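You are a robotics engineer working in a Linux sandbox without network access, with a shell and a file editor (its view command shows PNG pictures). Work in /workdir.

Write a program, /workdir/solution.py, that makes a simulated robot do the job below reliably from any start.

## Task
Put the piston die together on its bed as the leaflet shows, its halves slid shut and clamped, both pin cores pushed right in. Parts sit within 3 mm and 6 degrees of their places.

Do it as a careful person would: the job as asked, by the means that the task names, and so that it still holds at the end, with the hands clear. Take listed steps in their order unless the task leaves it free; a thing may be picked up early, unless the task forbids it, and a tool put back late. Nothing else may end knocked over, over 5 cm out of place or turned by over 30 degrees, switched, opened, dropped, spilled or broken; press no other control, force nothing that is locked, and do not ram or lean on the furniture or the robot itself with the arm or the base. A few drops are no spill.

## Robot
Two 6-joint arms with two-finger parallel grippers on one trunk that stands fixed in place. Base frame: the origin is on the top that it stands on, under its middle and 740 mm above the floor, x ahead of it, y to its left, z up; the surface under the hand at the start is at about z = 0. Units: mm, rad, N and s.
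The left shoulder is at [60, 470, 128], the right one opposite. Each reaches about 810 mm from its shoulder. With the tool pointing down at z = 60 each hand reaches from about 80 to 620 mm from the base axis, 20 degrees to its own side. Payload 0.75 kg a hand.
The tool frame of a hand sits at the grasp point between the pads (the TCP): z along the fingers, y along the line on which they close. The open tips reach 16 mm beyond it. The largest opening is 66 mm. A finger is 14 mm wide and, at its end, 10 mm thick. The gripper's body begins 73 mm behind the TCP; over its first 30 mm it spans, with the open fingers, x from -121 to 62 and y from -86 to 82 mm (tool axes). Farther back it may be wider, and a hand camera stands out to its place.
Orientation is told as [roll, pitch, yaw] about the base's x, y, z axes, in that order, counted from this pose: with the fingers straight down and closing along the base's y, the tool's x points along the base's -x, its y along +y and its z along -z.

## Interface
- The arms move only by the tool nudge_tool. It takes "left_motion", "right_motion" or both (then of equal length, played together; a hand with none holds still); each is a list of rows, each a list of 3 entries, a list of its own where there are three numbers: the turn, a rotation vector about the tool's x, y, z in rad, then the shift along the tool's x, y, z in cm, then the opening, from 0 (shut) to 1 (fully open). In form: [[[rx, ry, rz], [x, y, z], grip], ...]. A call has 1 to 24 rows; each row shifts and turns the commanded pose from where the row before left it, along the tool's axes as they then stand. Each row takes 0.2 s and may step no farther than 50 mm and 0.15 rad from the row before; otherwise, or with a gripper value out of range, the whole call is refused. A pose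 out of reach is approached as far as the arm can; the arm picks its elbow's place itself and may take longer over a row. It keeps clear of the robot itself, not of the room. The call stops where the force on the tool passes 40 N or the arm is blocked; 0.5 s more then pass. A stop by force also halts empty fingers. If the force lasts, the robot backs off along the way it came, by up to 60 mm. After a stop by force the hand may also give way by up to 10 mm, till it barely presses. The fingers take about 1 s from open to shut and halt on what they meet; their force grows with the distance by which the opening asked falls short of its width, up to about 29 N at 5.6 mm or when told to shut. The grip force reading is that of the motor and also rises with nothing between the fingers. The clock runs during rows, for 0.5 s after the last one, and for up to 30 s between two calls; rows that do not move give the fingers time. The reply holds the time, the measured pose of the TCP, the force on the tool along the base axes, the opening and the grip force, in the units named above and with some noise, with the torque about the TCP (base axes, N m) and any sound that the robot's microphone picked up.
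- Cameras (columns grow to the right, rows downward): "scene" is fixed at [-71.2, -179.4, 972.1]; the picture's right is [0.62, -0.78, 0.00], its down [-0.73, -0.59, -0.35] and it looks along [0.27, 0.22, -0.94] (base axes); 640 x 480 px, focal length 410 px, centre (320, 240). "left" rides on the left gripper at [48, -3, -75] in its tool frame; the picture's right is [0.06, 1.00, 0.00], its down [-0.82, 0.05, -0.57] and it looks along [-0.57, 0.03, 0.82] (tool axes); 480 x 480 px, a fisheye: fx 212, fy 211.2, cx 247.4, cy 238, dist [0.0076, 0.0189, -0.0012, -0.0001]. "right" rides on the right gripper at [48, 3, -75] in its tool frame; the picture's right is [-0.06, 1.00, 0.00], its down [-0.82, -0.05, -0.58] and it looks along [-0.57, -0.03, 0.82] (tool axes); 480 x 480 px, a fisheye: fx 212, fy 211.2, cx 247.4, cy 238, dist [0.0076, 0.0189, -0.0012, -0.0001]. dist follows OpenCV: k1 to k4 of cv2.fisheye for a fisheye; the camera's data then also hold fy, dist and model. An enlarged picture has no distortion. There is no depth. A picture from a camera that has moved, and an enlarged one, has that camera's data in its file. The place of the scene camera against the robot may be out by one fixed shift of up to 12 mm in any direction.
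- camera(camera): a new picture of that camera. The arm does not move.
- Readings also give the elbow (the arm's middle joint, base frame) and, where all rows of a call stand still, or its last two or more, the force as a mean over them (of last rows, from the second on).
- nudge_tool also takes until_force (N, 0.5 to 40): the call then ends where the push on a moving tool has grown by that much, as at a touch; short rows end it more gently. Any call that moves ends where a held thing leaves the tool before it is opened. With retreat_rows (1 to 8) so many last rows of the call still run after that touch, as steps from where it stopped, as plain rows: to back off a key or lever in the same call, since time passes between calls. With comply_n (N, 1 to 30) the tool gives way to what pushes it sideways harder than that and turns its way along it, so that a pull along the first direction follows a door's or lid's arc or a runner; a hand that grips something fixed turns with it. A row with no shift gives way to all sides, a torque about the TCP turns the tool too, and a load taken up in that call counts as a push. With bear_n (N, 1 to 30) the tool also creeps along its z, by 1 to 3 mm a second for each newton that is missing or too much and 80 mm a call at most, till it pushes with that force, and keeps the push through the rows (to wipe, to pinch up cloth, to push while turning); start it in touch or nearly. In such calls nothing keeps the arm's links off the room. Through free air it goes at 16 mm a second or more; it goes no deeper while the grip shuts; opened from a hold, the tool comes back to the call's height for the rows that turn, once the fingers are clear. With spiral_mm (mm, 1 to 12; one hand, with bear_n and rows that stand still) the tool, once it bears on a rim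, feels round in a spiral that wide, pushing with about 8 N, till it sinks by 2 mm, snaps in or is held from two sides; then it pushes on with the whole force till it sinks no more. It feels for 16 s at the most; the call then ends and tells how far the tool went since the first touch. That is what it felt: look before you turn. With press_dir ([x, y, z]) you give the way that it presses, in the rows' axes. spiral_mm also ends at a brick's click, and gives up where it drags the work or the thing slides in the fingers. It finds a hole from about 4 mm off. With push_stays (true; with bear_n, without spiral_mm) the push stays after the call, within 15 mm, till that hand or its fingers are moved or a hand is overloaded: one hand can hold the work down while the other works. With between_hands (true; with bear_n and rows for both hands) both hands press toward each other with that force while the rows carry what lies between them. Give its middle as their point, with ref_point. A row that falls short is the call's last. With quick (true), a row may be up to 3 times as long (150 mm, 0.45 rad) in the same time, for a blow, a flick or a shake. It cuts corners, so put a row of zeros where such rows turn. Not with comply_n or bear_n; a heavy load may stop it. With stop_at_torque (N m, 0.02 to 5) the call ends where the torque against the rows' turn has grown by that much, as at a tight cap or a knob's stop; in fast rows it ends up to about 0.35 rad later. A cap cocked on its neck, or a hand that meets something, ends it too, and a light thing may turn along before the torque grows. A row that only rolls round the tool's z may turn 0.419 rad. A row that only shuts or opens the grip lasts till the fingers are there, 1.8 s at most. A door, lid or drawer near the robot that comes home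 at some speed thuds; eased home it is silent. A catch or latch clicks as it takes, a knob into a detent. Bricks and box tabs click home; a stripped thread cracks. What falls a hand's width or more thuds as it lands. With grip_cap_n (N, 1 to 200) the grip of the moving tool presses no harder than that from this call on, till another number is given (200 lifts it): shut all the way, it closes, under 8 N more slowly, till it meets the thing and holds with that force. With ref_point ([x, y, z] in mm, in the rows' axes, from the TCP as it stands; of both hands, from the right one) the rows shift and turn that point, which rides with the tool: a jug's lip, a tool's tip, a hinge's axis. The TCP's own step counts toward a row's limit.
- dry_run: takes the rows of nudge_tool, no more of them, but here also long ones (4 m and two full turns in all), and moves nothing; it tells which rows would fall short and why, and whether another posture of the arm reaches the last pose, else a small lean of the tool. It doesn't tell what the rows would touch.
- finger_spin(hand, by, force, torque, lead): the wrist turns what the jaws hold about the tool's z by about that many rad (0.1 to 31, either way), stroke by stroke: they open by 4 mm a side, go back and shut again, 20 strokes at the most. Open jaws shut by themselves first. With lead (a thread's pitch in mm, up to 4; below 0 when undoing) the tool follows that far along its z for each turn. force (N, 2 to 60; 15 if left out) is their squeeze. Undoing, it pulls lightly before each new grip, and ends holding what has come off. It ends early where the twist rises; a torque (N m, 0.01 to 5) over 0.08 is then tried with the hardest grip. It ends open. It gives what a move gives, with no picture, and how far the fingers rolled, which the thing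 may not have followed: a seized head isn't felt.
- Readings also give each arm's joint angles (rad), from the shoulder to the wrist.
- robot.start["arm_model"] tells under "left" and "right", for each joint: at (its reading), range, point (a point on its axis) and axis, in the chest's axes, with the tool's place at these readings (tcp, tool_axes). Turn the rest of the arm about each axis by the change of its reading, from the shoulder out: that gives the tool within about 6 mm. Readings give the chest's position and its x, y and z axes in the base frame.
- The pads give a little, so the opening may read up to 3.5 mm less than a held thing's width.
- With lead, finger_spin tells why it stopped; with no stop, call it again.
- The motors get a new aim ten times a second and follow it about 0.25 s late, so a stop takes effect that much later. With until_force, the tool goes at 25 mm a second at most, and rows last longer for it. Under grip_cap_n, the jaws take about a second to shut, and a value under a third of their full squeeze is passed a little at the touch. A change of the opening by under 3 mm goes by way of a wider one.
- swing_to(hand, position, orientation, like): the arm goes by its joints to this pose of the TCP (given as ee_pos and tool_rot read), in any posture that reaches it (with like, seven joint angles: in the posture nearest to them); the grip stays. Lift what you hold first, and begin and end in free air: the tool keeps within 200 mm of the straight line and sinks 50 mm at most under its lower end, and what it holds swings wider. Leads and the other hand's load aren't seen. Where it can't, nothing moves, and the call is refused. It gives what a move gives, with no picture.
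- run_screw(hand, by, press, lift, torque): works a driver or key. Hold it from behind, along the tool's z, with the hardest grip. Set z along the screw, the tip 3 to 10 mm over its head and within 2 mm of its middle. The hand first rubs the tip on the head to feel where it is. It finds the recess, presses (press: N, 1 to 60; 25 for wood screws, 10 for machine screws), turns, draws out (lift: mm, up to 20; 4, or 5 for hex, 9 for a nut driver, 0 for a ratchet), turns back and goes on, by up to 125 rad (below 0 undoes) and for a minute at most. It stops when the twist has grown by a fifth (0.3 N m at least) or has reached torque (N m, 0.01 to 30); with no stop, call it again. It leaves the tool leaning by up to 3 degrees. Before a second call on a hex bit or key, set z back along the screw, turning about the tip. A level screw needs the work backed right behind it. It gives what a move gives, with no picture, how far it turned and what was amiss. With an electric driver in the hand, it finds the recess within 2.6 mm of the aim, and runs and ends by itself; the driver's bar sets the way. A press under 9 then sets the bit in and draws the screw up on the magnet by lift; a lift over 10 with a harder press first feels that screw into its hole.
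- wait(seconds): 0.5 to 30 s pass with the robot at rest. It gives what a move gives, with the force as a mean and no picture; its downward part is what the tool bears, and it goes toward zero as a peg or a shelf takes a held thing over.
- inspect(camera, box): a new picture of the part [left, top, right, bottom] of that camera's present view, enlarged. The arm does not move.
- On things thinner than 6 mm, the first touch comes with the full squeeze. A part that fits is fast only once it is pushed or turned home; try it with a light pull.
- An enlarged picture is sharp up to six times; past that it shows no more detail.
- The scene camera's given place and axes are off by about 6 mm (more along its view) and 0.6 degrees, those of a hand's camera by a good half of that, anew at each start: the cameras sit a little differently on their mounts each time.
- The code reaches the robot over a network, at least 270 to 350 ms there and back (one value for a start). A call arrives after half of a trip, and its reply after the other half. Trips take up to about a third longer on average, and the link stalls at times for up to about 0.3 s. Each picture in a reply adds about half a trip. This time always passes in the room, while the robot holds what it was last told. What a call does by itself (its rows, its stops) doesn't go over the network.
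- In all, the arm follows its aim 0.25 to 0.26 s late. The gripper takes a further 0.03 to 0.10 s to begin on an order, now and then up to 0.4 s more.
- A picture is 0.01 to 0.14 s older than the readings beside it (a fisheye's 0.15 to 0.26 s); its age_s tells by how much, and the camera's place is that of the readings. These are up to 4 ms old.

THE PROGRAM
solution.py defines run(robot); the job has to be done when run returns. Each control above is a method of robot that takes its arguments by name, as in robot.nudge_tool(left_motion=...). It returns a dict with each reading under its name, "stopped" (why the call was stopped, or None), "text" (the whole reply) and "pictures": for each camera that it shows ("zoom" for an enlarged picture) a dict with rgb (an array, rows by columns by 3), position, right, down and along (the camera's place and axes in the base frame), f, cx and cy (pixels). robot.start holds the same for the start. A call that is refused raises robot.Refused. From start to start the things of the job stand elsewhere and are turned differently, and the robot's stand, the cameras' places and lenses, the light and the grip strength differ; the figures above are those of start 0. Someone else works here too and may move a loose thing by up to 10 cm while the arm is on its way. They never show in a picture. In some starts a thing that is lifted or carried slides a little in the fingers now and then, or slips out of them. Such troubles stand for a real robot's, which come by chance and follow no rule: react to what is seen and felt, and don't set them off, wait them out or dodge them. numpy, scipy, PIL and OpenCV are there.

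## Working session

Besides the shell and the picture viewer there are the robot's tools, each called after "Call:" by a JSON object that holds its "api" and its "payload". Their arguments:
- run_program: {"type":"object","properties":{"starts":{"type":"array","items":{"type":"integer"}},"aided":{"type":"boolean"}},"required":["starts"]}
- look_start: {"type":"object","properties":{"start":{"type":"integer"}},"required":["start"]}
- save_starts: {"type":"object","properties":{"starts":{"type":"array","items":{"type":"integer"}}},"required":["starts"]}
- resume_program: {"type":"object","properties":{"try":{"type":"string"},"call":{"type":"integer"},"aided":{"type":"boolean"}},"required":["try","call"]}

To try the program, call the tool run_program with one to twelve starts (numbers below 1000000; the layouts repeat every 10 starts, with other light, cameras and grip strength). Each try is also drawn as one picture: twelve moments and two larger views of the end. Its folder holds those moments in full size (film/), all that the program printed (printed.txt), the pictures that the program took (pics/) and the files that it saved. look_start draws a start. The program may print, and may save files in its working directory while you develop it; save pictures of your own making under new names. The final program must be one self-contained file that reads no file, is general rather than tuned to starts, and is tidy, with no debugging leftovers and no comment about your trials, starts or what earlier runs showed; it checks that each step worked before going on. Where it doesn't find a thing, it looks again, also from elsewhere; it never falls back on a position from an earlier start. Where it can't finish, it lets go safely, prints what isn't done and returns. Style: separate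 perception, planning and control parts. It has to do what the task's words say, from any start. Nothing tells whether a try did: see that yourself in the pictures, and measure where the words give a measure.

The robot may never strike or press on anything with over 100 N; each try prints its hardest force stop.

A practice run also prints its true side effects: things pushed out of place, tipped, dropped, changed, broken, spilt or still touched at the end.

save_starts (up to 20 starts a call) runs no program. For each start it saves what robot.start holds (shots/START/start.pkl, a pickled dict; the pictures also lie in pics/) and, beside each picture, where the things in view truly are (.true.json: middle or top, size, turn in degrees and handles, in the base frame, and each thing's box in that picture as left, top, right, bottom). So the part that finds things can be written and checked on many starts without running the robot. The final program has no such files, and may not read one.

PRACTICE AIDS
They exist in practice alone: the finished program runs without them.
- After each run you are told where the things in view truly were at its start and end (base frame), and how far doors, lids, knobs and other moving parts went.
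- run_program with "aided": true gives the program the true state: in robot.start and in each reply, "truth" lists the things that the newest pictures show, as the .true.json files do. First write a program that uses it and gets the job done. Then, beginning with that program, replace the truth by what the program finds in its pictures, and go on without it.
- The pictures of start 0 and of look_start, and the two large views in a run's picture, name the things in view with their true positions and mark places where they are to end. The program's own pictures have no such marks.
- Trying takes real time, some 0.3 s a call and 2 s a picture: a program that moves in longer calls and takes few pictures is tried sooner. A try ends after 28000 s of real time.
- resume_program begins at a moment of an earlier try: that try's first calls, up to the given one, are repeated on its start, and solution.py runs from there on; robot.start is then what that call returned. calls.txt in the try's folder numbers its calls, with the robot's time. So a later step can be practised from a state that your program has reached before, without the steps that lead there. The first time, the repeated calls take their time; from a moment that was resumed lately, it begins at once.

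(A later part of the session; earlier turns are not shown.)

```bash
cd /workdir && cat src/35_find.py src/40_eye.py
```

```text
# =============================================================================================
# Perception: finding things and keeping track of them
# =============================================================================================

# How far a thing's place may be from the last estimate (mm and degrees, along and about x, y, z).
FIXED = (0.15, 0.15, 0.02, 0.01, 0.01, 0.1)
STANDING = (1.5, 1.5, 0.3, 0.2, 0.2, 1.5)
SEATED = (0.4, 0.4, 0.4, 0.7, 0.7, 0.7)
GUESSED = (6.0, 6.0, 0.3, 0.2, 0.2, 10.0)
FREE = (4.0, 4.0, 4.0, 6.0, 6.0, 6.0)


def covariance_of(spread):
    return np.linalg.inv(information_of(spread))


class Thing:
    """A part or fixture on the bench; its pose is None while it isn't known to lie anywhere."""

    def __init__(self, name):
        self.name, self.kind = name, KINDS[name]
        self.pose = self.covariance = self.drift = self.lost_at = None
        self.loose = name != "bed" and name not in SEATS
        self.sighted = self.doubted = self.fitted = self.fallen = False
        self.way_out, self.tried = UP, []

    def put(self, pose, spread, drift):
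        self.pose, self.covariance, self.drift = pose, covariance_of(spread), drift
        self.doubted = False

    def lose(self, at):
        self.pose, self.lost_at, self.way_out = None, at, UP

    def body(self, matched=True):
        placement = Placement(self.pose)
        if matched and self.drift is not None:
            placement.information = np.linalg.inv(self.covariance + covariance_of(self.drift))
        return Body(self.kind.mesh, placement, matched)

    @property
    def centre(self):
        return self.pose(self.kind.mesh.centre)


class View:
    """A picture, the camera's placement, and the bodies that ride with the camera."""

    def __init__(self, picture, camera, riders):
        self.picture, self.camera, self.riders = picture, camera, riders

    def fixed(self):
        camera = Placement(self.camera.pose)
        return View(self.picture, camera,
                    [Body(body.mesh, camera, False, body.offset) for body in self.riders])

    def with_bodies(self, bodies):
        return self.picture, self.camera, bodies + self.riders

    def pixels(self, points):
        return self.picture.project(self.camera.pose.inverse(points))

    def sees(self, pixels, known=()):
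        """Whether a grid of pixels lies in the picture, clear of the gripper and known bodies."""
        grid = np.stack(np.meshgrid(*(np.arange(1.5, n, 4) for n in self.picture.size)), -1)
        pose = self.camera.pose
        rays = self.picture.rays(grid.reshape(-1, 2)) @ pose.R.T
        clear = (cast(self.riders + list(known), pose.t, rays)[1] < 0).reshape(grid.shape[:2])
        near = self.picture.sample(cv2.blur(clear.astype(np.float32), (2, 2), anchor=(0, 0)), (pixels - 3.5) / 4)
        return (near > 0.8) & self.picture.shows(pixels)

    def colour_match(self, body, others):
        """How well the visible surface of a body has its colours, and how much of it is visible."""
        kind_points = body.mesh.points[body.mesh.fans]
        random = np.random.default_rng(0)
        area = np.linalg.norm(np.cross(*(kind_points[:, k] - kind_points[:, 0] for k in (1, 2))), axis=1)
        chosen = kind_points[random.choice(len(area), 400, p=area / area.sum())]
        points = body.pose((random.dirichlet([1, 1, 1], 400)[:, :, None] * chosen).sum(1))
        eye, pixels = self.camera.pose.t, self.pixels(points)
        rays = unit(points - eye)
        on_body = cast([body], eye, rays)[1] == 0
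        _, owner, _, materials = cast([body] + others + self.riders, eye, rays)
        seen = (owner == 0) & self.picture.shows(pixels)
        likeness = np.zeros(len(points))
        for material in np.unique(materials[seen]):
            own = seen & (materials == material)
            likeness[own] = self.picture.likeness(pixels[None, own], material)[0]
        return likeness.sum() / max(seen.sum(), 1), seen.sum() / max(on_body.sum(), 1)


def aim_camera(view, bodies, reach):
    """Turns the camera so that the bodies' edges shift onto the picture's."""
    points = EdgePoints(*view.with_bodies(bodies), 8.0)
    if len(points) > 20:
        middle = points.pixels().mean(0)
        old, new = view.picture.rays([middle, middle + best_shift(points, reach)])
        view.camera.pose = view.camera.pose @ Pose(R=turn(np.cross(new, old)))


class Search:
    """Looks for a kind of thing in a view, by laying its outline over a map of the colours."""

    AREA = (-90.0, 560.0, -560.0, 560.0)

    def __init__(self, view, kind, height, known):
        self.eye, self.kind, self.height = view.camera.pose.t, kind, height
        x0, x1, y0, y1 = self.AREA
        self.corner, self.cell = np.array([x0, y0]), kind.spacing / 0.8
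        self.reach = int(1.25 * kind.whole.radius / self.cell) + 6
        grid = np.stack(np.meshgrid(np.arange(x0, x1, self.cell), np.arange(y0, y1, self.cell),
                                    [height], indexing="ij"), -1)[:, :, 0]
        pixels = view.pixels(grid)
        seen = view.sees(pixels, known) & (unit(self.eye - grid)[..., 2] > 0.55)
        self.maps = {material: np.where(seen, view.picture.likeness(pixels, material),
                                        np.float32(0.55 if material == TABLE else 0.15))
                     for material in [TABLE, *np.unique(kind.looks[1])]}

    def _templates(self, pose, eye):
        """For each material, weights that reward it where it should show: the table's round about."""
        points, materials, reach = pose(self.kind.looks[0]), self.kind.looks[1], self.reach
        order = np.argsort(points[:, 2])
        flat = eye + (points - eye) * (self.height - eye[2]) / np.minimum(points[:, 2:] - eye[2], -20)
        cells = np.rint((flat[order, :2] - pose(self.kind.whole.centre)[:2]) / self.cell)
        cells = np.clip(cells.astype(int) + reach, 0, 2 * reach)
        shown = np.zeros((2 * reach + 1,) * 2, np.uint8)
        shown[cells[:, 0], cells[:, 1]] = materials[order]
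        inside = (shown != TABLE).astype(np.uint8)
        halo = cv2.dilate(inside, np.ones((9, 9))) > cv2.dilate(inside, np.ones((3, 3)))
        counts = {material: (shown == material).sum() for material in self.maps if material != TABLE}
        total = sum(math.sqrt(count) for count in counts.values())
        weights = {material: 0.5 * (shown == material) / (math.sqrt(max(count, 1)) * total)
                   for material, count in counts.items()}
        weights[TABLE] = 0.5 * (halo / halo.sum() - inside / inside.sum())
        return weights

    def _score(self, maps, weights):
        return sum(cv2.filter2D(maps[material], -1, weights[material].astype(np.float32),
                                borderType=cv2.BORDER_REPLICATE) for material in maps)

    def _resting(self, R, cell, floor):
        middle = self.corner + self.cell * np.array(cell) - (R @ self.kind.whole.centre)[:2]
        return Pose(np.r_[middle, floor - (self.kind.whole.points @ R[2]).min()], R)

    def _seeds(self, turns, floor, count):
        """The cells where the thing, seen from straight above, fits best in some turn."""
        merit = np.max([self._score(self.maps, self._templates(self._resting(R, (0, 0), floor),
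                                                               np.r_[self.corner, 1e5]))
                        for R in turns[::2]], 0)
        merit = cv2.GaussianBlur(merit, (0, 0), 1.0)
        peaks = np.argwhere(merit == cv2.dilate(merit, np.ones((self.reach // 2 * 2 + 1,) * 2)))
        return [cell for cell in peaks[np.argsort(-merit[tuple(peaks.T)])[:count]]
                if merit[tuple(cell)] > 0.6 * merit.max()]

    def matches(self, turns, floor, seeds=4):
        """(score, pose) of the best place round each seed for each turn."""
        found, play = [], self.reach // 2
        for cell in self._seeds(turns, floor, seeds):
            low = np.maximum(cell - self.reach - play, 0)
            window = tuple(slice(*ends) for ends in zip(low, cell + self.reach + play + 1))
            maps = {material: image[window] for material, image in self.maps.items()}
            for R in turns:
                score = self._score(maps, self._templates(self._resting(R, cell, floor), self.eye))
                best = low + np.unravel_index(score.argmax(), score.shape)
                found.append((float(score.max()), self._resting(R, best, floor)))
        return found


def turns_of(kind, rest=np.eye(3), span=360.0):
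    """The different turns of a thing that rests this way up."""
    upright = abs(rest[2, 2]) > 0.9
    if upright and kind.repeats == 0:
        return [rest]
    span = min(span, 360.0 / kind.repeats if upright else 360.0)
    count = math.ceil(span / np.clip(800 / kind.whole.radius, 6, 20))
    return [about_z(span * ((k + 0.5) / count - 0.5)) @ rest for k in range(count)]


def candidates(views, kind, turns, known, floor=0.0, count=5):
    """The likeliest distinct poses of a kind of thing in the views, beside the known bodies."""
    height = floor + np.ptp(kind.whole.points @ turns[0][2]) / 2
    found = [match for view in views for match in Search(view, kind, height, known).matches(turns, floor)]
    best = []
    for score, pose in sorted(found, key=lambda match: -match[0]):
        apart = [pose.minus(other) for other in best]
        if score > 0.25 and all(np.linalg.norm(step[:3]) > 12 or np.linalg.norm(step[3:]) > 0.5
                                for step in apart):
            best.append(pose)
        if len(best) == count:
            break
    return best


def judge(views, mesh, placement, others, reaches=(8, 4, 3)):
    """Fits a body to views whose cameras are known. Gives its share of edges that are found
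    and how well its colours match, in the views that show enough of it."""
    body = Body(mesh, placement)
    views = [view.fixed() for view in views]
    views = [view for view in views if view.colour_match(body, others)[1] > 0.25]
    if not views:
        return 0.0, 0.0
    point_sets = fit([view.with_bodies([body] + others) for view in views], reaches, 3.0)
    hit, sought = np.sum([points.support(body) for points in point_sets], 0)
    colour, visible = np.array([view.colour_match(body, others) for view in views]).T
    return hit / max(sought, 15), float(colour @ visible / max(visible.sum(), 1e-6))


def find_leaflet(views, known):
    """The leaflet's pose: its foot is where, ahead of the bed, bare table gives way to paper."""
    cell, corner = 4.0, np.array([200.0, -480.0])
    grid = np.stack(np.meshgrid(np.arange(corner[0], 660, cell), np.arange(corner[1], 481, cell),
                                [0.0], indexing="ij"), -1)[:, :, 0]
    paper, count = 0.0, 0.3
    for view in views:
        pixels = view.pixels(grid)
        seen = view.sees(pixels, known)
        paper = paper + seen * (view.picture.likeness(pixels, CREAM) - view.picture.likeness(pixels, TABLE))
        count = count + seen
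    paper = np.float32(paper / count)
    offsets = np.stack(np.meshgrid(np.arange(-40, 41), np.arange(-70, 71), [0], indexing="ij"), -1)[:, :, 0]
    best = (0.0, None)
    for yaw in np.arange(-26, 26.1, 1.5):
        x, y, _ = np.moveaxis(cell * offsets @ about_z(yaw), -1, 0)
        card, round_about = (x > 0) & (x < 30) & (abs(y) < 214), (abs(x) < 30) & (abs(y) < 260)
        score = cv2.filter2D(paper, -1, np.float32(2.0 * card - round_about) / round_about.sum(),
                             borderType=cv2.BORDER_CONSTANT)
        if score.max() > best[0]:
            x, y = corner + cell * np.array(np.unravel_index(score.argmax(), score.shape))
            best = (score.max(), placed(x, y, 0, yaw))
    return best[1] if best[0] > 0.15 else None
# =============================================================================================
# Perception: the camera on a hand
# =============================================================================================

# How far a held thing may have moved in the fingers, along and about the tool's axes.
GRIPPED = (0.3, 0.3, 0.5, 0.7, 1.2, 0.7)
CLOSED_ON = (1.5, 1.5, 0.4, 2.0, 2.0, 4.0)
SLIPPED = (1.5, 0.6, 4.0, 2.0, 8.0, 2.0)


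class Bench:
    """What is known of the things on the table."""

    def __init__(self):
        self.bed, self.leaflet = Thing("bed"), None
        self.things = [self.bed]

    def add(self, name):
        self.things.append(Thing(name))
        return self.things[-1]

    def known(self, *but):
        return [thing for thing in self.things if thing.pose is not None and thing not in but]

    def missing(self):
        return [thing for thing in self.things if thing.pose is None or thing.doubted]

    def scenery(self, *but):
        card = [Body(KINDS["leaflet"].mesh, Placement(self.leaflet), False)] if self.leaflet else []
        return card + [thing.body(False) for thing in self.known(*but) if not thing.doubted]

    def find(self, thing, views, rests=(np.eye(3),), floor=0.0):
        """Seeks a thing that lies one of these ways up. A rack brings its parts with it."""
        kind, others, best = thing.kind, self.scenery(thing), (0.0, None)
        for rest in rests:
            for pose in candidates(views, kind, turns_of(kind, rest), others, floor):
                placement = Placement(pose, GUESSED)
                edges, colour = judge(views, kind.whole, placement, others)
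                if edges > 0.62 and colour > 0.5 and edges + colour > best[0]:
                    best = (edges + colour, placement.pose)
                if best[0] > 1.5:
                    break
        if best[0]:
            thing.put(best[1], (2.0, 2.0, 0.3, 0.2, 0.2, 2.0), STANDING if thing.loose else FIXED)
            for name, seat in SEATS.get(thing.name, []):
                self.add(name).put(thing.pose @ seat, (2.0, 2.0, 0.4, 0.7, 0.7, 2.0), SEATED)
        return best[0] > 0


def gripper_bodies(placement, tool, gap, matched=False):
    """The gripper's bodies, where the tool has this pose within the placement."""
    sides = [tool @ side @ Pose([0, gap / 2, 0]) for side in (Pose(), MIRROR)]
    return ([Body(FINGER, placement, matched, side) for side in sides]
            + [Body(KNUCKLE, placement, False, side) for side in sides]
            + [Body(PALM, placement, False, tool)])


class Eye:
    """Keeps an arm's calibration, the things' places and the held thing's pose up to date."""

    def __init__(self, robot, bench, arm):
        self.robot, self.bench, self.arm, self.calibration = robot, bench, arm, arm.calibration
        self.lens, self.last = Picture(robot.start["pictures"][arm.hand]), None
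        self.finger_pictures = []
        self.measure_fingers(self.lens)

    def snap(self, focus=None, size=170):
        """A new view: the whole picture, or the part round a point enlarged."""
        arm = self.arm
        if focus is None:
            data = self.robot.camera(camera=arm.hand)["pictures"][arm.hand]
        else:
            pixel = self.lens.project(self.calibration.camera(arm.angles).pose.inverse(focus))
            corner = np.clip(pixel - size / 2, 60, 420 - size).astype(int)
            box = np.r_[corner, corner + size].tolist()
            data = self.robot.inspect(camera=arm.hand, box=box)["pictures"]["zoom"]
        picture = Picture(data, self.lens.table, focus is None)
        if focus is None:
            self.lens = picture
        camera, tool = self.calibration.camera(arm.angles), self.calibration.camera_in_tool.inverse
        riders = gripper_bodies(camera, tool, arm.gap)
        if arm.held:
            riders.append(Body(arm.held.kind.mesh, camera, False, tool @ arm.hold))
        self.last = View(picture, camera, riders)
        return self.last

    def locate(self, view, widen=1.0):
        """Fits the camera and the known things to a view. Tells whether that worked."""
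        things = self.bench.known()
        bodies = [thing.body(not thing.doubted) for thing in things]
        spread = np.sqrt(np.diag(np.linalg.inv(view.camera.information)))
        reach = widen * 3 * view.picture.focal[0] * (spread[:3].max() / 200 + spread[3:].max())
        aim_camera(view, bodies, int(np.clip(reach, 8, 60)))
        points, = fit([view.with_bodies(bodies)], (8 * widen, 4, 3), 5.0)
        hit, sought = points.support()
        if hit < 30 or hit < 0.5 * sought:
            view.camera.pose = view.camera.prior
            return False
        self.calibration.learn(self.arm.angles, view.camera)
        for thing, body in zip(things, bodies):
            hit, sought = points.support(body)
            thing.sighted = sought >= 12 and hit >= 0.55 * sought
            if thing.sighted and thing.drift is not None:
                thing.pose, thing.covariance = body.pose, body.placement.covariance
            elif thing.loose and not thing.fitted and sought >= 25 and hit < 0.35 * sought:
                thing.doubted = True
        return True

    def locate_by_bed(self, view):
        """Finds the bed in a view whose camera may be far from where it is thought to be."""
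        bed, forecast = self.bench.bed, view.camera.pose
        for apparent in candidates([view], bed.kind, turns_of(bed.kind, span=48), [], count=3):
            placement = Placement(bed.pose or apparent, None if bed.pose else (40, 40, 0.01, 0.01, 0.01, 20))
            view.camera.pose = placement.pose @ apparent.inverse @ forecast
            body = Body(bed.kind.mesh, placement)
            aim_camera(view, [body], 20)
            hit, sought = fit([view.with_bodies([body])], (16, 12, 8, 5, 3), 4.0)[0].support()
            if hit > 60 and hit > 0.65 * sought:
                bed.pose = body.pose
                view.camera.information = self.calibration.loosen_base(self.arm.angles)
                view.camera.prior = forecast
                fit([view.with_bodies([bed.body()])], (4, 3), 4.0)
                self.calibration.learn(self.arm.angles, view.camera)
                return True
        view.camera.pose = forecast
        return False

    def look(self, focus=None):
        """Takes a picture and learns from it. Gives the view, or None if it couldn't be placed."""
        view = self.snap(focus)
        located = self.calibration.anchored and (self.locate(view) or self.locate(view, 2.5))
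        if not located and focus is None:
            located = self.locate_by_bed(view)
        return view if located else None

    def measure(self, thing, poses):
        """Looks closely at a thing just let go of, and fits it from the first of the poses, or from
        another that suits the picture much better. Gives the pose, or None if it isn't there."""
        thing.put(poses[0], SEATED, SEATED)
        thing.doubted = True
        view, mesh = self.look(thing.centre) or self.last, thing.kind.mesh
        best = (0.3, None)
        for pose in poses:
            placement = Placement(pose, (0.5, 0.5, 1.0, 1.0, 1.0, 1.0))
            edges, colour = judge([view], mesh, placement, self.bench.scenery(), (6, 3))
            if edges - 0.12 * (pose is not poses[0]) > best[0] and colour > 0.2:
                best = (edges, placement.pose)
            if best[0] > 0.68:
                break
        return best[1]

    def measure_fingers(self, picture):
        """Learns where the empty fingers lie before the camera: first from their bare outline."""
        self.finger_pictures.append((picture, self.arm.gap))
        mount, camera, fits = self.calibration.mount, Placement(Pose()), []
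        for first, reaches in ((Pose(), (24, 16, 10, 5)), (self.calibration.fingers, (4,))):
            placement = Placement(Pose(), (4.0, 4.0, 4.0, 0.4, 0.4, 0.4))
            placement.pose = mount.inverse @ first @ mount
            views = [(picture, camera, gripper_bodies(placement, mount.inverse, gap, True))
                     for picture, gap in self.finger_pictures]
            fit([(picture.without_dark(), *rest) for picture, *rest in views], reaches, 4.0)
            fits.append((sum(points.support()[0] for points in fit(views, (3, 2), 4.0)), placement))
        self.calibration.fingers = mount @ max(fits, key=lambda one: one[0])[1].pose @ mount.inverse

    def _fit_held(self, view, spread, reaches, first=Pose()):
        """Fits the held part to a view. Gives its edges found and sought, and its pose in the tool."""
        arm, camera = self.arm, Placement(view.camera.pose)
        tool = camera.pose @ self.calibration.camera_in_tool.inverse
        placement = Placement(tool @ Pose(PAD), spread, tool.R)
        placement.pose = placement.pose @ first
        body = Body(arm.held.kind.mesh, placement, True, Pose(-PAD) @ arm.gripped)
        others = self.bench.scenery() + gripper_bodies(Placement(tool), Pose(), arm.gap)
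        points, = fit([(view.picture, camera, [body] + others)], reaches, 4.0)
        return (*points.support(within=1.6), tool.inverse @ body.pose)

    def see_gripped(self, view):
        """Finds how the fingers have moved the part in closing on it."""
        self.see_held(view, CLOSED_ON)
        self.arm.gripped = self.arm.hold

    def see_held(self, view, spread=GRIPPED):
        """Finds how the held part lies in the fingers. Tells whether it shows there."""
        arm = self.arm
        hit, sought, hold = self._fit_held(view, spread, (8, 5, 3))
        firsts = [Pose()] if hit > 0.6 * sought else [placed(yaw=-4), placed(yaw=4)] + [
            Pose([0, 0, z], about_y(lean)) for z in (0, 4) for lean in (0, -12, 12)]
        slipped = max((self._fit_held(view, SLIPPED, (16, 10, 6, 3), first) for first in firsts),
                      key=lambda one: one[0] / (one[1] + 20))
        if slipped[0] / (slipped[1] + 20) > max(hit / (sought + 20) + 0.08, 0.42):
            hit, sought, hold = slipped
            arm.gripped = hold
        shows = hit > max(15, 0.4 * sought)
        arm.hold = hold if shows else arm.hold
        return shows
```

```bash
cd /workdir && cat src/45_plan.py src/20_models.py
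```

```text
# =============================================================================================
# Planning: grasps and routes
# =============================================================================================

ALL_ROUND = tuple(range(0, 360, 15))
ALONG_X, ALONG_Y = (90, 270), (0, 180)
LEANS = (0, 10, -10, 20, -20, 32, -32)

# For each part: where the fingertips close on it, at which turns about its z, its width there,
# and the leans of the hand about the line of closing.
GRIPS = {
    "side core": [((0, 11.8, 21.0), ALONG_Y, 10.9, LEANS)],
    "wedge core": [((0, 0, 15.0), ALONG_X, 38.2, LEANS)],
    "left half": [((-6, 30.5, 42.0), ALONG_Y, 11.5, LEANS[:5])],
    "right half": [((-6, -30.5, 42.0), ALONG_Y, 11.5, LEANS[:5])],
    "clamp": [((0, 0, 26.5), ALONG_X, 15.8, LEANS), ((0, 0, 24.0), ALONG_Y, 30.0, LEANS)],
    "pin core": [((0, 0, 12.0), ALONG_Y, 21.2, [90 + lean for lean in LEANS])],
    "dowel": [((0, 0, 20.5), ALL_ROUND, 9.9, LEANS)],
    "ring insert": [((0, 0, 7.0), ALL_ROUND, 51.8, LEANS[:5])],
    "foam filter": [((0, 0, 13.5), ALL_ROUND, 24.0, LEANS)],
    "crown die": [((0, 0, 16.0), ALL_ROUND, 37.7, LEANS)],
    "pouring cup": [((0, 0, 35.0), ALL_ROUND, 41.5, LEANS)],
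    "feeder sleeve": [((0, 0, 23.0), ALL_ROUND, 26.1, LEANS)],
}

# How far apart the fingertips stand to press on the rim of a hollow part.
RIMS = {"ring insert": 46, "crown die": 31, "pouring cup": 38, "feeder sleeve": 20}

# The squeeze for parts that may not bear the full one (N).
GENTLY = {"foam filter": 10}

HULLS = [Mesh(finger_faces(-6.0, FINGERTIPS[2])), KNUCKLE]
BODY_HULLS = [Mesh(prism(rectangle(-121, 62, -86, 86), -135, -71, BLACK)),
              Mesh(prism(oblong(55, 55), -260, -135, BLACK))]


def robot_points():
    """Points on the trunk's pole and on the arms' bases, in the base frame."""
    pole = [at_height(circle(radius, -0.17 * max(z - 40, 0)), z)
            for z in range(0, 420, 8) for radius in [52 if z < 40 else 36 if z < 100 else 22]]
    bases = [at_height(circle(radius, 60, y, 72), z) for y in (-470, 470)
             for z in range(0, 200, 8) for radius in ((105, 95, 85, 75) if z < 24 else (62,))]
    return np.concatenate(pole + bases)


ROBOT_POINTS = robot_points()


class Obstacles:
    """Points on all that the gripper must keep clear of."""

    def __init__(self, bench, base, *but):
        self.low = np.vstack([np.zeros(3)] + [thing.pose(thing.kind.points) for thing in bench.known(*but)])
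        self.card = bench.leaflet(KINDS["leaflet"].points) if bench.leaflet else np.zeros((0, 3))
        self.robot, self.nearby = base(ROBOT_POINTS), {}

    def _near(self, tool):
        """The things' points round the fingers, and a thinner cloud of those under the gripper's body."""
        key = tuple(np.round(tool.t[:2] / 20))
        if key not in self.nearby:
            away = np.linalg.norm(self.low[:, :2] - 20 * np.array(key), axis=1)
            self.nearby[key] = np.r_[self.low[away < 65], self.low[(away >= 65) & (away < 240)][::7]]
        return self.nearby[key]

    @staticmethod
    def _distance(points, tool, opening, least):
        local = tool.inverse(points)
        beside = np.c_[local[:, 0], np.abs(local[:, 1]) - opening / 2, local[:, 2]]
        for hulls, cloud in ((HULLS, beside), (BODY_HULLS, local)):
            for hull in hulls:
                near = cloud[((cloud > hull.low - abs(least)) & (cloud < hull.high + abs(least))).all(1)]
                if len(near):
                    least = min(least, (near @ hull.normals.T - hull.offsets).max(1).min())
        return least

    def room(self, tool, opening):
        """How far the gripper is from the things and the table, and, less a margin, from the rest."""
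        lowest = min(tool(hull.points + [0, side * opening / 2, 0])[:, 2].min()
                     for hull in HULLS[:1] + BODY_HULLS for side in (-1, 1))
        return min(self._distance(self._near(tool), tool, opening, 10), 3 * lowest, self.headroom(tool, opening))

    def headroom(self, tool, opening):
        """Room from the tall things; the robot has the last word on how near it may come to itself."""
        card, robot = (self._distance(points[np.abs(points[:, :2] - tool.t[:2]).max(1) < 260], tool, opening, 30)
                       for points in (self.card, self.robot))
        return (min(card, max(robot, robot / 10)) - 4) / 2

    def height_near(self, *places):
        """The height of the tallest thing near the line through the places."""
        tops = [HALF_HEIGHT]
        for start, end in zip(places, places[1:]):
            along = np.clip((self.low[:, :2] - start[:2]) @ unit(end[:2] - start[:2]),
                            0, np.linalg.norm(end[:2] - start[:2]))
            off = self.low[:, :2] - start[:2] - along[:, None] * unit(end[:2] - start[:2])
            tops.append(self.low[np.linalg.norm(off, axis=1) < 100, 2].max(initial=0))
        return max(tops)


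def line(start, end, step=35.0):
    """Poses along a straight move, one for each row."""
    change = end.minus(start)
    count = math.ceil(max(np.linalg.norm(change[:3]) / step, np.linalg.norm(change[3:]) / 0.12,
                          1e-6))
    return [start.toward(end, k / count) for k in range(1, count + 1)]


def posture_for(calibration, pose):
    """The joint angles for a pose with the elbow up and the forearm unrolled."""
    linkage = calibration.linkage
    reach = (pose.t - 200 * pose.R[:, 2] - linkage.points[1])[:2]
    home = (linkage.points[4] - linkage.points[1])[:2]
    waist = linkage.home[0] + linkage.axes[0, 2] * math.radians(wrap(math.degrees(
        math.atan2(reach[1], reach[0]) - math.atan2(home[1], home[0]))))
    guess = np.array([waist, 0.0, 1.6, 0.0, 1.5, 0.0])
    tool, jacobian = linkage.forward(guess)
    twist = tool.R.T @ pose.R
    guess[5] = math.radians(Pose(R=twist).yaw) * np.sign(jacobian[3:, 5] @ tool.R[:, 2])
    angles = calibration.angles_for(pose, guess)
    angles[5] = wrap(angles[5], 2 * math.pi)
    return angles


def strain(calibration, pose):
    """How near a pose takes the arm to the ends of its joints: 0 if far, infinite if beyond."""
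    angles = posture_for(calibration, pose)
    margins = np.min([angles - calibration.linkage.range[:, 0], calibration.linkage.range[:, 1] - angles], 0)
    margins[2] = min(margins[2], 0.6 * angles[2] - 0.1)
    missed = np.linalg.norm(calibration.tool(angles).t - pose.t) > 1
    return math.inf if missed or margins.min() < 0.08 else 12 * np.maximum(0.35 - margins, 0).sum()


def sweep(calibration, start, end):
    """Poses along the straight line from start to end, turning each joint the way that it can."""
    first, last = posture_for(calibration, start), posture_for(calibration, end)
    change = end.minus(start)
    count = 1 + math.ceil(max(np.linalg.norm(change[:3]) / 38, np.linalg.norm(change[3:]) / 0.125,
                              abs(last[5] - first[5]) / 0.14))
    shares = np.r_[(np.arange(count) + 0.5) / count, 1]
    turns = [calibration.tool(first + share * (last - first)).R for share in shares[:-1]] + [end.R]
    return [Pose(start.t + share * change[:3], R) for share, R in zip(shares, turns)]


def routes(calibration, obstacles, start, end, hanging):
    """Ways from start to end: up, over the things and round the tall obstacles, and down.
    Those with room to spare come first."""
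    middle = np.array([220.0, np.clip((start.t[1] + end.t[1]) / 2, -220, 220), 0.0])
    out = np.array([220.0, np.clip(start.t[1], -260, 260), 0.0])
    back = np.array([220.0, np.clip(end.t[1], -260, 260), 0.0])
    cramped = []
    for stops in ([], [Pose(middle, start.R)], [Pose(middle, end.R)], [Pose(out, start.R), Pose(back, end.R)],
                  [Pose(middle, start.R), Pose(middle, end.R)]):
        corners = [start] + stops + [end]
        height = obstacles.height_near(*(corner.t for corner in corners)) + hanging + 25
        corners = [corner.shifted(UP * max(0.0, height - corner.t[2])) for corner in corners]
        over = [pose for here, there in zip(corners, corners[1:]) for pose in sweep(calibration, here, there)]
        room = min(obstacles.headroom(pose, FULL_GAP) for pose in over)
        poses = line(start, corners[0], 25) + over + line(corners[-1], end, 20)
        if room > min(8, *(obstacles.headroom(corners[k], FULL_GAP) - 1 for k in (0, -1))):
            yield poses
        else:
            cramped.append((room, poses))
    yield from (poses for _, poses in sorted(cramped, key=lambda one: -one[0]))


def vantages(calibration, obstacles, point, side):
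    """Poses of the tool from which its camera looks down on a point of the table."""
    for share in (0.0, 0.4):
        x, y = point[:2] + share * ([220, 150 * side] - point[:2])
        poses = [Pose([x, y, 170], about_z(side * yaw) @ POINTING_DOWN) for yaw in (-20, -80, 40, -140)]
        yield from [pose for pose in poses
                    if strain(calibration, pose) < 3 and obstacles.headroom(pose, FULL_GAP) > 4][:2]


class Grasp:
    """A way to move a part: the tool's pose on it, the openings in which the fingers come and go,
    and the turn about its z that the part is to end with."""

    def __init__(self, pose, width):
        self.pose, self.width, self.release = pose, width, min(width + 7, FULL_GAP)
        self.cost = self.opening = self.spin = None


def levelled(thing):
    """A thing's pose; a round one that lies is rolled so that its y is level and its x points down."""
    if thing.kind.repeats or thing.pose.tilt < 45 or thing.pose.tilt > 135:
        return thing.pose
    across = unit(np.cross(UP, thing.pose.R[:, 2]))
    return Pose(thing.pose.t, np.c_[np.cross(across, thing.pose.R[:, 2]), across, thing.pose.R[:, 2]])


def leaning(tool):
    return 180 - tool.tilt


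class GraspPlanner:
    """Finds ways to take a thing from where it lies through some places."""

    STEEPEST, WORST = 52, 80

    def __init__(self, calibration, obstacles, thing, places):
        self.calibration, self.obstacles, self.thing, self.places = calibration, obstacles, thing, places
        self.costs = {}

    def _cost(self, tool, opening, rises):
        key = (*np.round(tool.t, 1), *np.round(tool.R, 2).flat, opening)
        if key not in self.costs:
            cost = math.inf if leaning(tool) > self.STEEPEST else leaning(tool) / 8 + max(
                strain(self.calibration, tool.shifted(UP * rise)) for rise in (0, 65))
            if math.isfinite(cost):
                room = min(self.obstacles.room(tool.shifted(UP * rise), opening) for rise in rises)
                cost += 16 / (min(room, 10) + 1) if room > 0.3 else 30 - 8 * room
            self.costs[key] = cost
        return self.costs[key]

    def _rated(self, grasp):
        thing, tool = self.thing, self.thing.pose @ grasp.pose
        grasp.cost, grasp.opening = min(
            (self._cost(tool, opening, (0, 8, 20, 40)) + extra, opening)
            for opening, extra in ((min(grasp.width + 14, FULL_GAP), 0), (grasp.release, 2)))
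        if grasp.cost < self.WORST:
            repeats = thing.kind.repeats
            cost, grasp.spin = min(
                (max(self._cost(place @ placed(yaw=spin) @ grasp.pose, grasp.release, (0, 10, 25))
                     for place in self.places), spin)
                for spin in (range(0, 360, 360 // repeats) if repeats else ALL_ROUND))
            grasp.cost += cost + 10 * sum(np.linalg.norm(tool.minus(tried)[3:]) < 0.4 for tried in thing.tried)
        return grasp

    def grasps(self):
        """Yields the grasps, the best first; those that lean more are rated only if need be."""
        ranks, rated = {}, []
        for point, spins, width, leans in GRIPS[self.thing.name]:
            for spin, lean in itertools.product(spins, leans):
                R = about_z(spin) @ POINTING_DOWN @ about_y(lean)
                grasp = Grasp(Pose(point - R @ PAD, R), width)
                ranks.setdefault(round(leaning(self.thing.pose @ grasp.pose) / 10), []).append(grasp)
        for rank in sorted(ranks):
            rated = sorted(rated + [self._rated(grasp) for grasp in ranks[rank]], key=lambda grasp: grasp.cost)
            while rated and rated[0].cost < 12 + 3 * rank:
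                yield rated.pop(0)
        yield from (grasp for grasp in rated if grasp.cost < self.WORST)
# =============================================================================================
# Models: the shapes of the die's parts, of their racks and of the gripper (mm)
# =============================================================================================

TABLE, DARK, STEEL, BRASS, IRON, CREAM, RUST, RED, BLUE, PINK, CLAY, WHITE, BLACK = range(13)

BED_TOP, DISC_TOP, HALF_HEIGHT = 21.7, 26.7, 47.8
LYING = about_x(-90)


def bolts(xs, ys, low, high):
    return [face for x in xs for y in ys
            for face in turned([(5.0, low), (5.0, high)], STEEL, count=12, x=x, y=y)]


def sockets(apart, top, bottom):
    sizes = (13.05, 5.15), (9.9, 4.35, 0, apart), (9.9, 4.35, 0, -apart)
    return [[(oblong(*size), top), (oblong(*size), bottom)] for size in sizes]


def bed_faces():
    """The origin lies on the table under the die's axis; the halves slide along y."""
    return (prism(rectangle(-115, 90, -98.05, 98.05), 0, 10, DARK)
            + prism(rectangle(-90, 64.05, -98.05, 98.05), 10, BED_TOP, DARK)
            + prism(rectangle(-77.45, -69.65, -96.1, 96.1), BED_TOP, 29.85, BRASS)
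            + prism(rectangle(44, 51.55, -96.1, 96.1), BED_TOP, 29.85, BRASS)
            + prism(circle(23.5, count=28), BED_TOP, DISC_TOP, STEEL,
                    sockets(12.75, DISC_TOP, BED_TOP + 0.5))
            + bolts((-104.1, 79.3), (-87.3, 87.3), 10, 11))


def rack_faces(plate, bolt, block=None, holes=()):
    faces = prism(oblong(*plate), 0, 2.2, DARK) + bolts((-bolt[0], bolt[0]), (-bolt[1], bolt[1]), 2.2, 3.9)
    return faces + (prism(oblong(*block[:2]), 2.2, block[2], DARK, holes) if block else [])


def band(radius, y0, y1, count=4):
    """The outline of a disc's slice between two chords."""
    a0, a1 = np.degrees(np.arcsin([y0 / radius, y1 / radius]))
    return np.r_[arc(radius, a0, a1, count), arc(radius, 180 - a1, 180 - a0, count)]


def tenon(half_x, half_y, y=0.0):
    shaft = oblong(half_x, half_y, 0, y)
    return solid([(oblong(half_x - 1.6, half_y - 1.6, 0, y), -15), (shaft, -12.3), (shaft, 0)], STEEL)


def side_core_faces():
    """The origin lies on the die's axis, level with the shoulder above the tenon."""
    body, top = band(19, 6.25, 17.3, 5), band(16.6, 6.25, 15.5, 5)
    return solid([(body, 0), (body, 27.6), (top, 31.3)], CREAM) + tenon(9.4, 3.9, 12.75)


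def wedge_faces():
    body, top = band(19.1, -5.9, 5.9, 3), band(16.75, -5.9, 5.9, 3)
    return solid([(body, 0), (body, 27.8), (top, 31.2)], RUST) + tenon(12.6, 4.7)


def half_faces():
    """The left half. The origin lies at its foot on the die's axis, with y out of the joint."""
    def outline(bore, sprue):
        return np.r_[[[40, 0], [40, 36.05], [-12, 36.05], [-30.15, 16.9], [-66.2, 16.9], [-66.2, 0]],
                     arc(sprue, 180, 0, 9, -50), arc(bore, 180, 0, 13)]

    dowel_hole = [(circle(5.35, 29, 26, 14), z) for z in (HALF_HEIGHT, 39.0)]
    faces = prism(outline(24.1, 4.9), 0, 38.2, IRON) + solid(
        [(outline(26.65, 12.4), 38.2), (outline(26.65, 12.4), HALF_HEIGHT - 0.8),
         (outline(26.7, 13.7), HALF_HEIGHT)], IRON, [dowel_hole])
    for x0, x1 in ((-88.2, -66.2), (40, 62.2)):
        tab, top = rectangle(x0, x1, 0, 8), rectangle(x0, x1, 0, 6)
        faces += solid([(tab, 26.2), (tab, 44), (top, 45.95)], IRON)
    boss = turned([(11.4, 36.1), (11.4, 44)], IRON, [(8, 44), (8, 37)], 20)
    return faces + moved(boss, Pose([0, 0, 20.3], LYING))


def clamp_faces():
    faces = prism(oblong(7.95, 14.9), 18.8, 32.9, RED)
    foot, leg = rectangle(-7.95, 7.95, 10.6, 14.9), rectangle(-7.95, 7.95, 8.4, 14.9)
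    for yaw in (0, 180):
        faces += moved(solid([(foot, 0), (leg, 3.8), (leg, 18.8)], RED), placed(yaw=yaw))
    return faces


def pin_faces():
    """The origin lies where the shank leaves the head, with z toward the head."""
    return (turned([(4.6, -25.8), (5.7, -24.7), (5.7, 0)], STEEL, count=20)
            + turned([(10.8, 0.3), (10.8, 17), (10, 17.8)], BRASS))


def crown_faces():
    outline = np.r_[arc(31.05, 92, 268, 15), arc(10.3, -92, 0, 6, 29, -26), arc(10.3, 0, 92, 6, 29, 26)]
    holes = [[(circle(6.0, 29, y, 14), z) for z in (9.6, 0)] for y in (-26, 26)]
    return prism(outline, 0, 9.6, BLUE, holes) + turned(
        [(18.9, 9.6), (18.9, 23.7)], BLUE,
        [(14.4, 23.7), (13.7, 22.4), (13.7, 9.8), (8.4, 9.8), (8.4, 9.65)], 28)


def finger_faces(heel=-1.0, length=16.0):
    """In the tool's axes, with y counted from half of the opening."""
    root = np.array([[-24.8, 6.63], [20.3, 6.63], [19.9, 31.8], [-19.9, 31.8]])
    return solid([(root, length - 61), (rectangle(heel, 9.0, -0.3, 0.6), length)], BLACK)


def leaflet_faces():
    """The origin lies at the middle of the card's foot; it leans away along x."""
    return moved(prism(rectangle(0, 2, -210, 210), 0, 304, CREAM), Pose(R=about_y(28)))


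FINGER = Mesh(finger_faces())
KNUCKLE = Mesh(prism(rectangle(-28, 27, 7, 50), -85, -42, BLACK))
PALM = Mesh(prism(rectangle(-121, 8, -86, 86), -103, -71, BLACK))
FINGERTIPS = np.array([3.5, 0.0, 17.7])
PAD = FINGERTIPS - [0.0, 0.0, 2.5]
FULL_GAP = 66.0

SHAPES = {
    "leaflet": leaflet_faces(),
    "bed": bed_faces(),
    "core rack": rack_faces((32.1, 75.25), (24.1, 67.3), (17.85, 75.25, 19.5), sockets(52.1, 19.5, 11)),
    "pin rack": rack_faces((26.3, 32.4), (19.1, 25.1)),
    "dowel rack": rack_faces((52.4, 18.4), (44.2, 10.15), (37.1, 13.2, 13.4)),
    "side core": side_core_faces(),
    "wedge core": wedge_faces(),
    "left half": half_faces(),
    "right half": moved(half_faces(), MIRROR),
    "clamp": clamp_faces(),
    "pin core": pin_faces(),
    "dowel": turned([(3.8, 0), (4.95, 1.2), (4.95, 28.3), (3.9, 29.6)], STEEL, count=20),
    "ring insert": turned([(25.9, 0), (25.9, 9.9)], BLACK, [(21.3, 9.9), (21.3, 0)], 32),
    "foam filter": turned([(11.8, 0), (11.8, 16.2)], PINK),
    "crown die": crown_faces(),
    "pouring cup": turned([(16.1, 0), (16.1, 18), (20.7, 32), (21.2, 39.8)], CLAY,
                          [(17.95, 39.8), (12, 2)], 28),
    "feeder sleeve": turned([(13.05, 0), (13.05, 35.4)], WHITE, [(8, 35.4), (8, 0)], 28),
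}

# What each rack holds, and where.
SEATS = {
    "core rack": [("side core", placed(0, 39.35, 19.7)), ("side core", placed(0, -39.35, 19.7, 180)),
                  ("wedge core", placed(0, 0, 19.7))],
    "pin rack": [("pin core", Pose([0, 4, 14.8], LYING))],
    "dowel rack": [("dowel", placed(-24, 0, 3.8)), ("dowel", placed(24, 0, 3.8))],
}

# Each material's lightness, redness and yellowness against the table's, and how much they vary.
COLOURS = {
    TABLE: ((-0.08, 0.0, 0.0), (0.3, 0.05, 0.07)),
    DARK: ((-0.6, -0.10, -0.32), (0.5, 0.05, 0.07)),
    STEEL: ((0.05, -0.11, -0.28), (0.5, 0.06, 0.08)),
    BRASS: ((-0.1, 0.05, 0.32), (0.6, 0.12, 0.18)),
    IRON: ((-0.6, -0.05, -0.20), (0.6, 0.05, 0.08)),
    CREAM: ((0.15, -0.07, -0.18), (0.45, 0.08, 0.06)),
    RUST: ((-0.4, 0.34, 0.03), (0.5, 0.09, 0.09)),
    RED: ((-0.45, 0.67, -0.15), (0.6, 0.22, 0.14)),
    BLUE: ((-0.6, -0.18, -0.45), (0.7, 0.06, 0.07)),
    PINK: ((0.0, 0.19, -0.22), (0.5, 0.07, 0.08)),
    CLAY: ((-0.65, 0.22, 0.15), (0.7, 0.10, 0.11)),
    WHITE: ((0.15, -0.09, -0.22), (0.4, 0.06, 0.07)),
    BLACK: ((-0.8, -0.06, -0.22), (0.35, 0.05, 0.10)),
}

# How many times a thing repeats itself in a turn about its z (0: it is round).
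REPEATS = {"wedge core": 2, "clamp": 2, "dowel rack": 2, "core rack": 2, "pin core": 0, "dowel": 0,
           "ring insert": 0, "foam filter": 0, "pouring cup": 0, "feeder sleeve": 0}


class Kind:
    """A sort of thing: its mesh, and points all over it as it looks when it is sought."""

    def __init__(self, name):
        self.name, self.mesh, self.repeats = name, Mesh(SHAPES[name]), REPEATS.get(name, 1)
        self.spacing = max(1.6, self.mesh.radius / 38)
        self.points, self.materials = self.mesh.surface(self.spacing)
        held = [face for part, seat in SEATS.get(name, []) for face in moved(SHAPES[part], seat)]
        self.whole = Mesh(SHAPES[name] + held) if held else self.mesh
        self.looks = self.whole.surface(self.spacing) if held else (self.points, self.materials)


KINDS = {name: Kind(name) for name in SHAPES}
```

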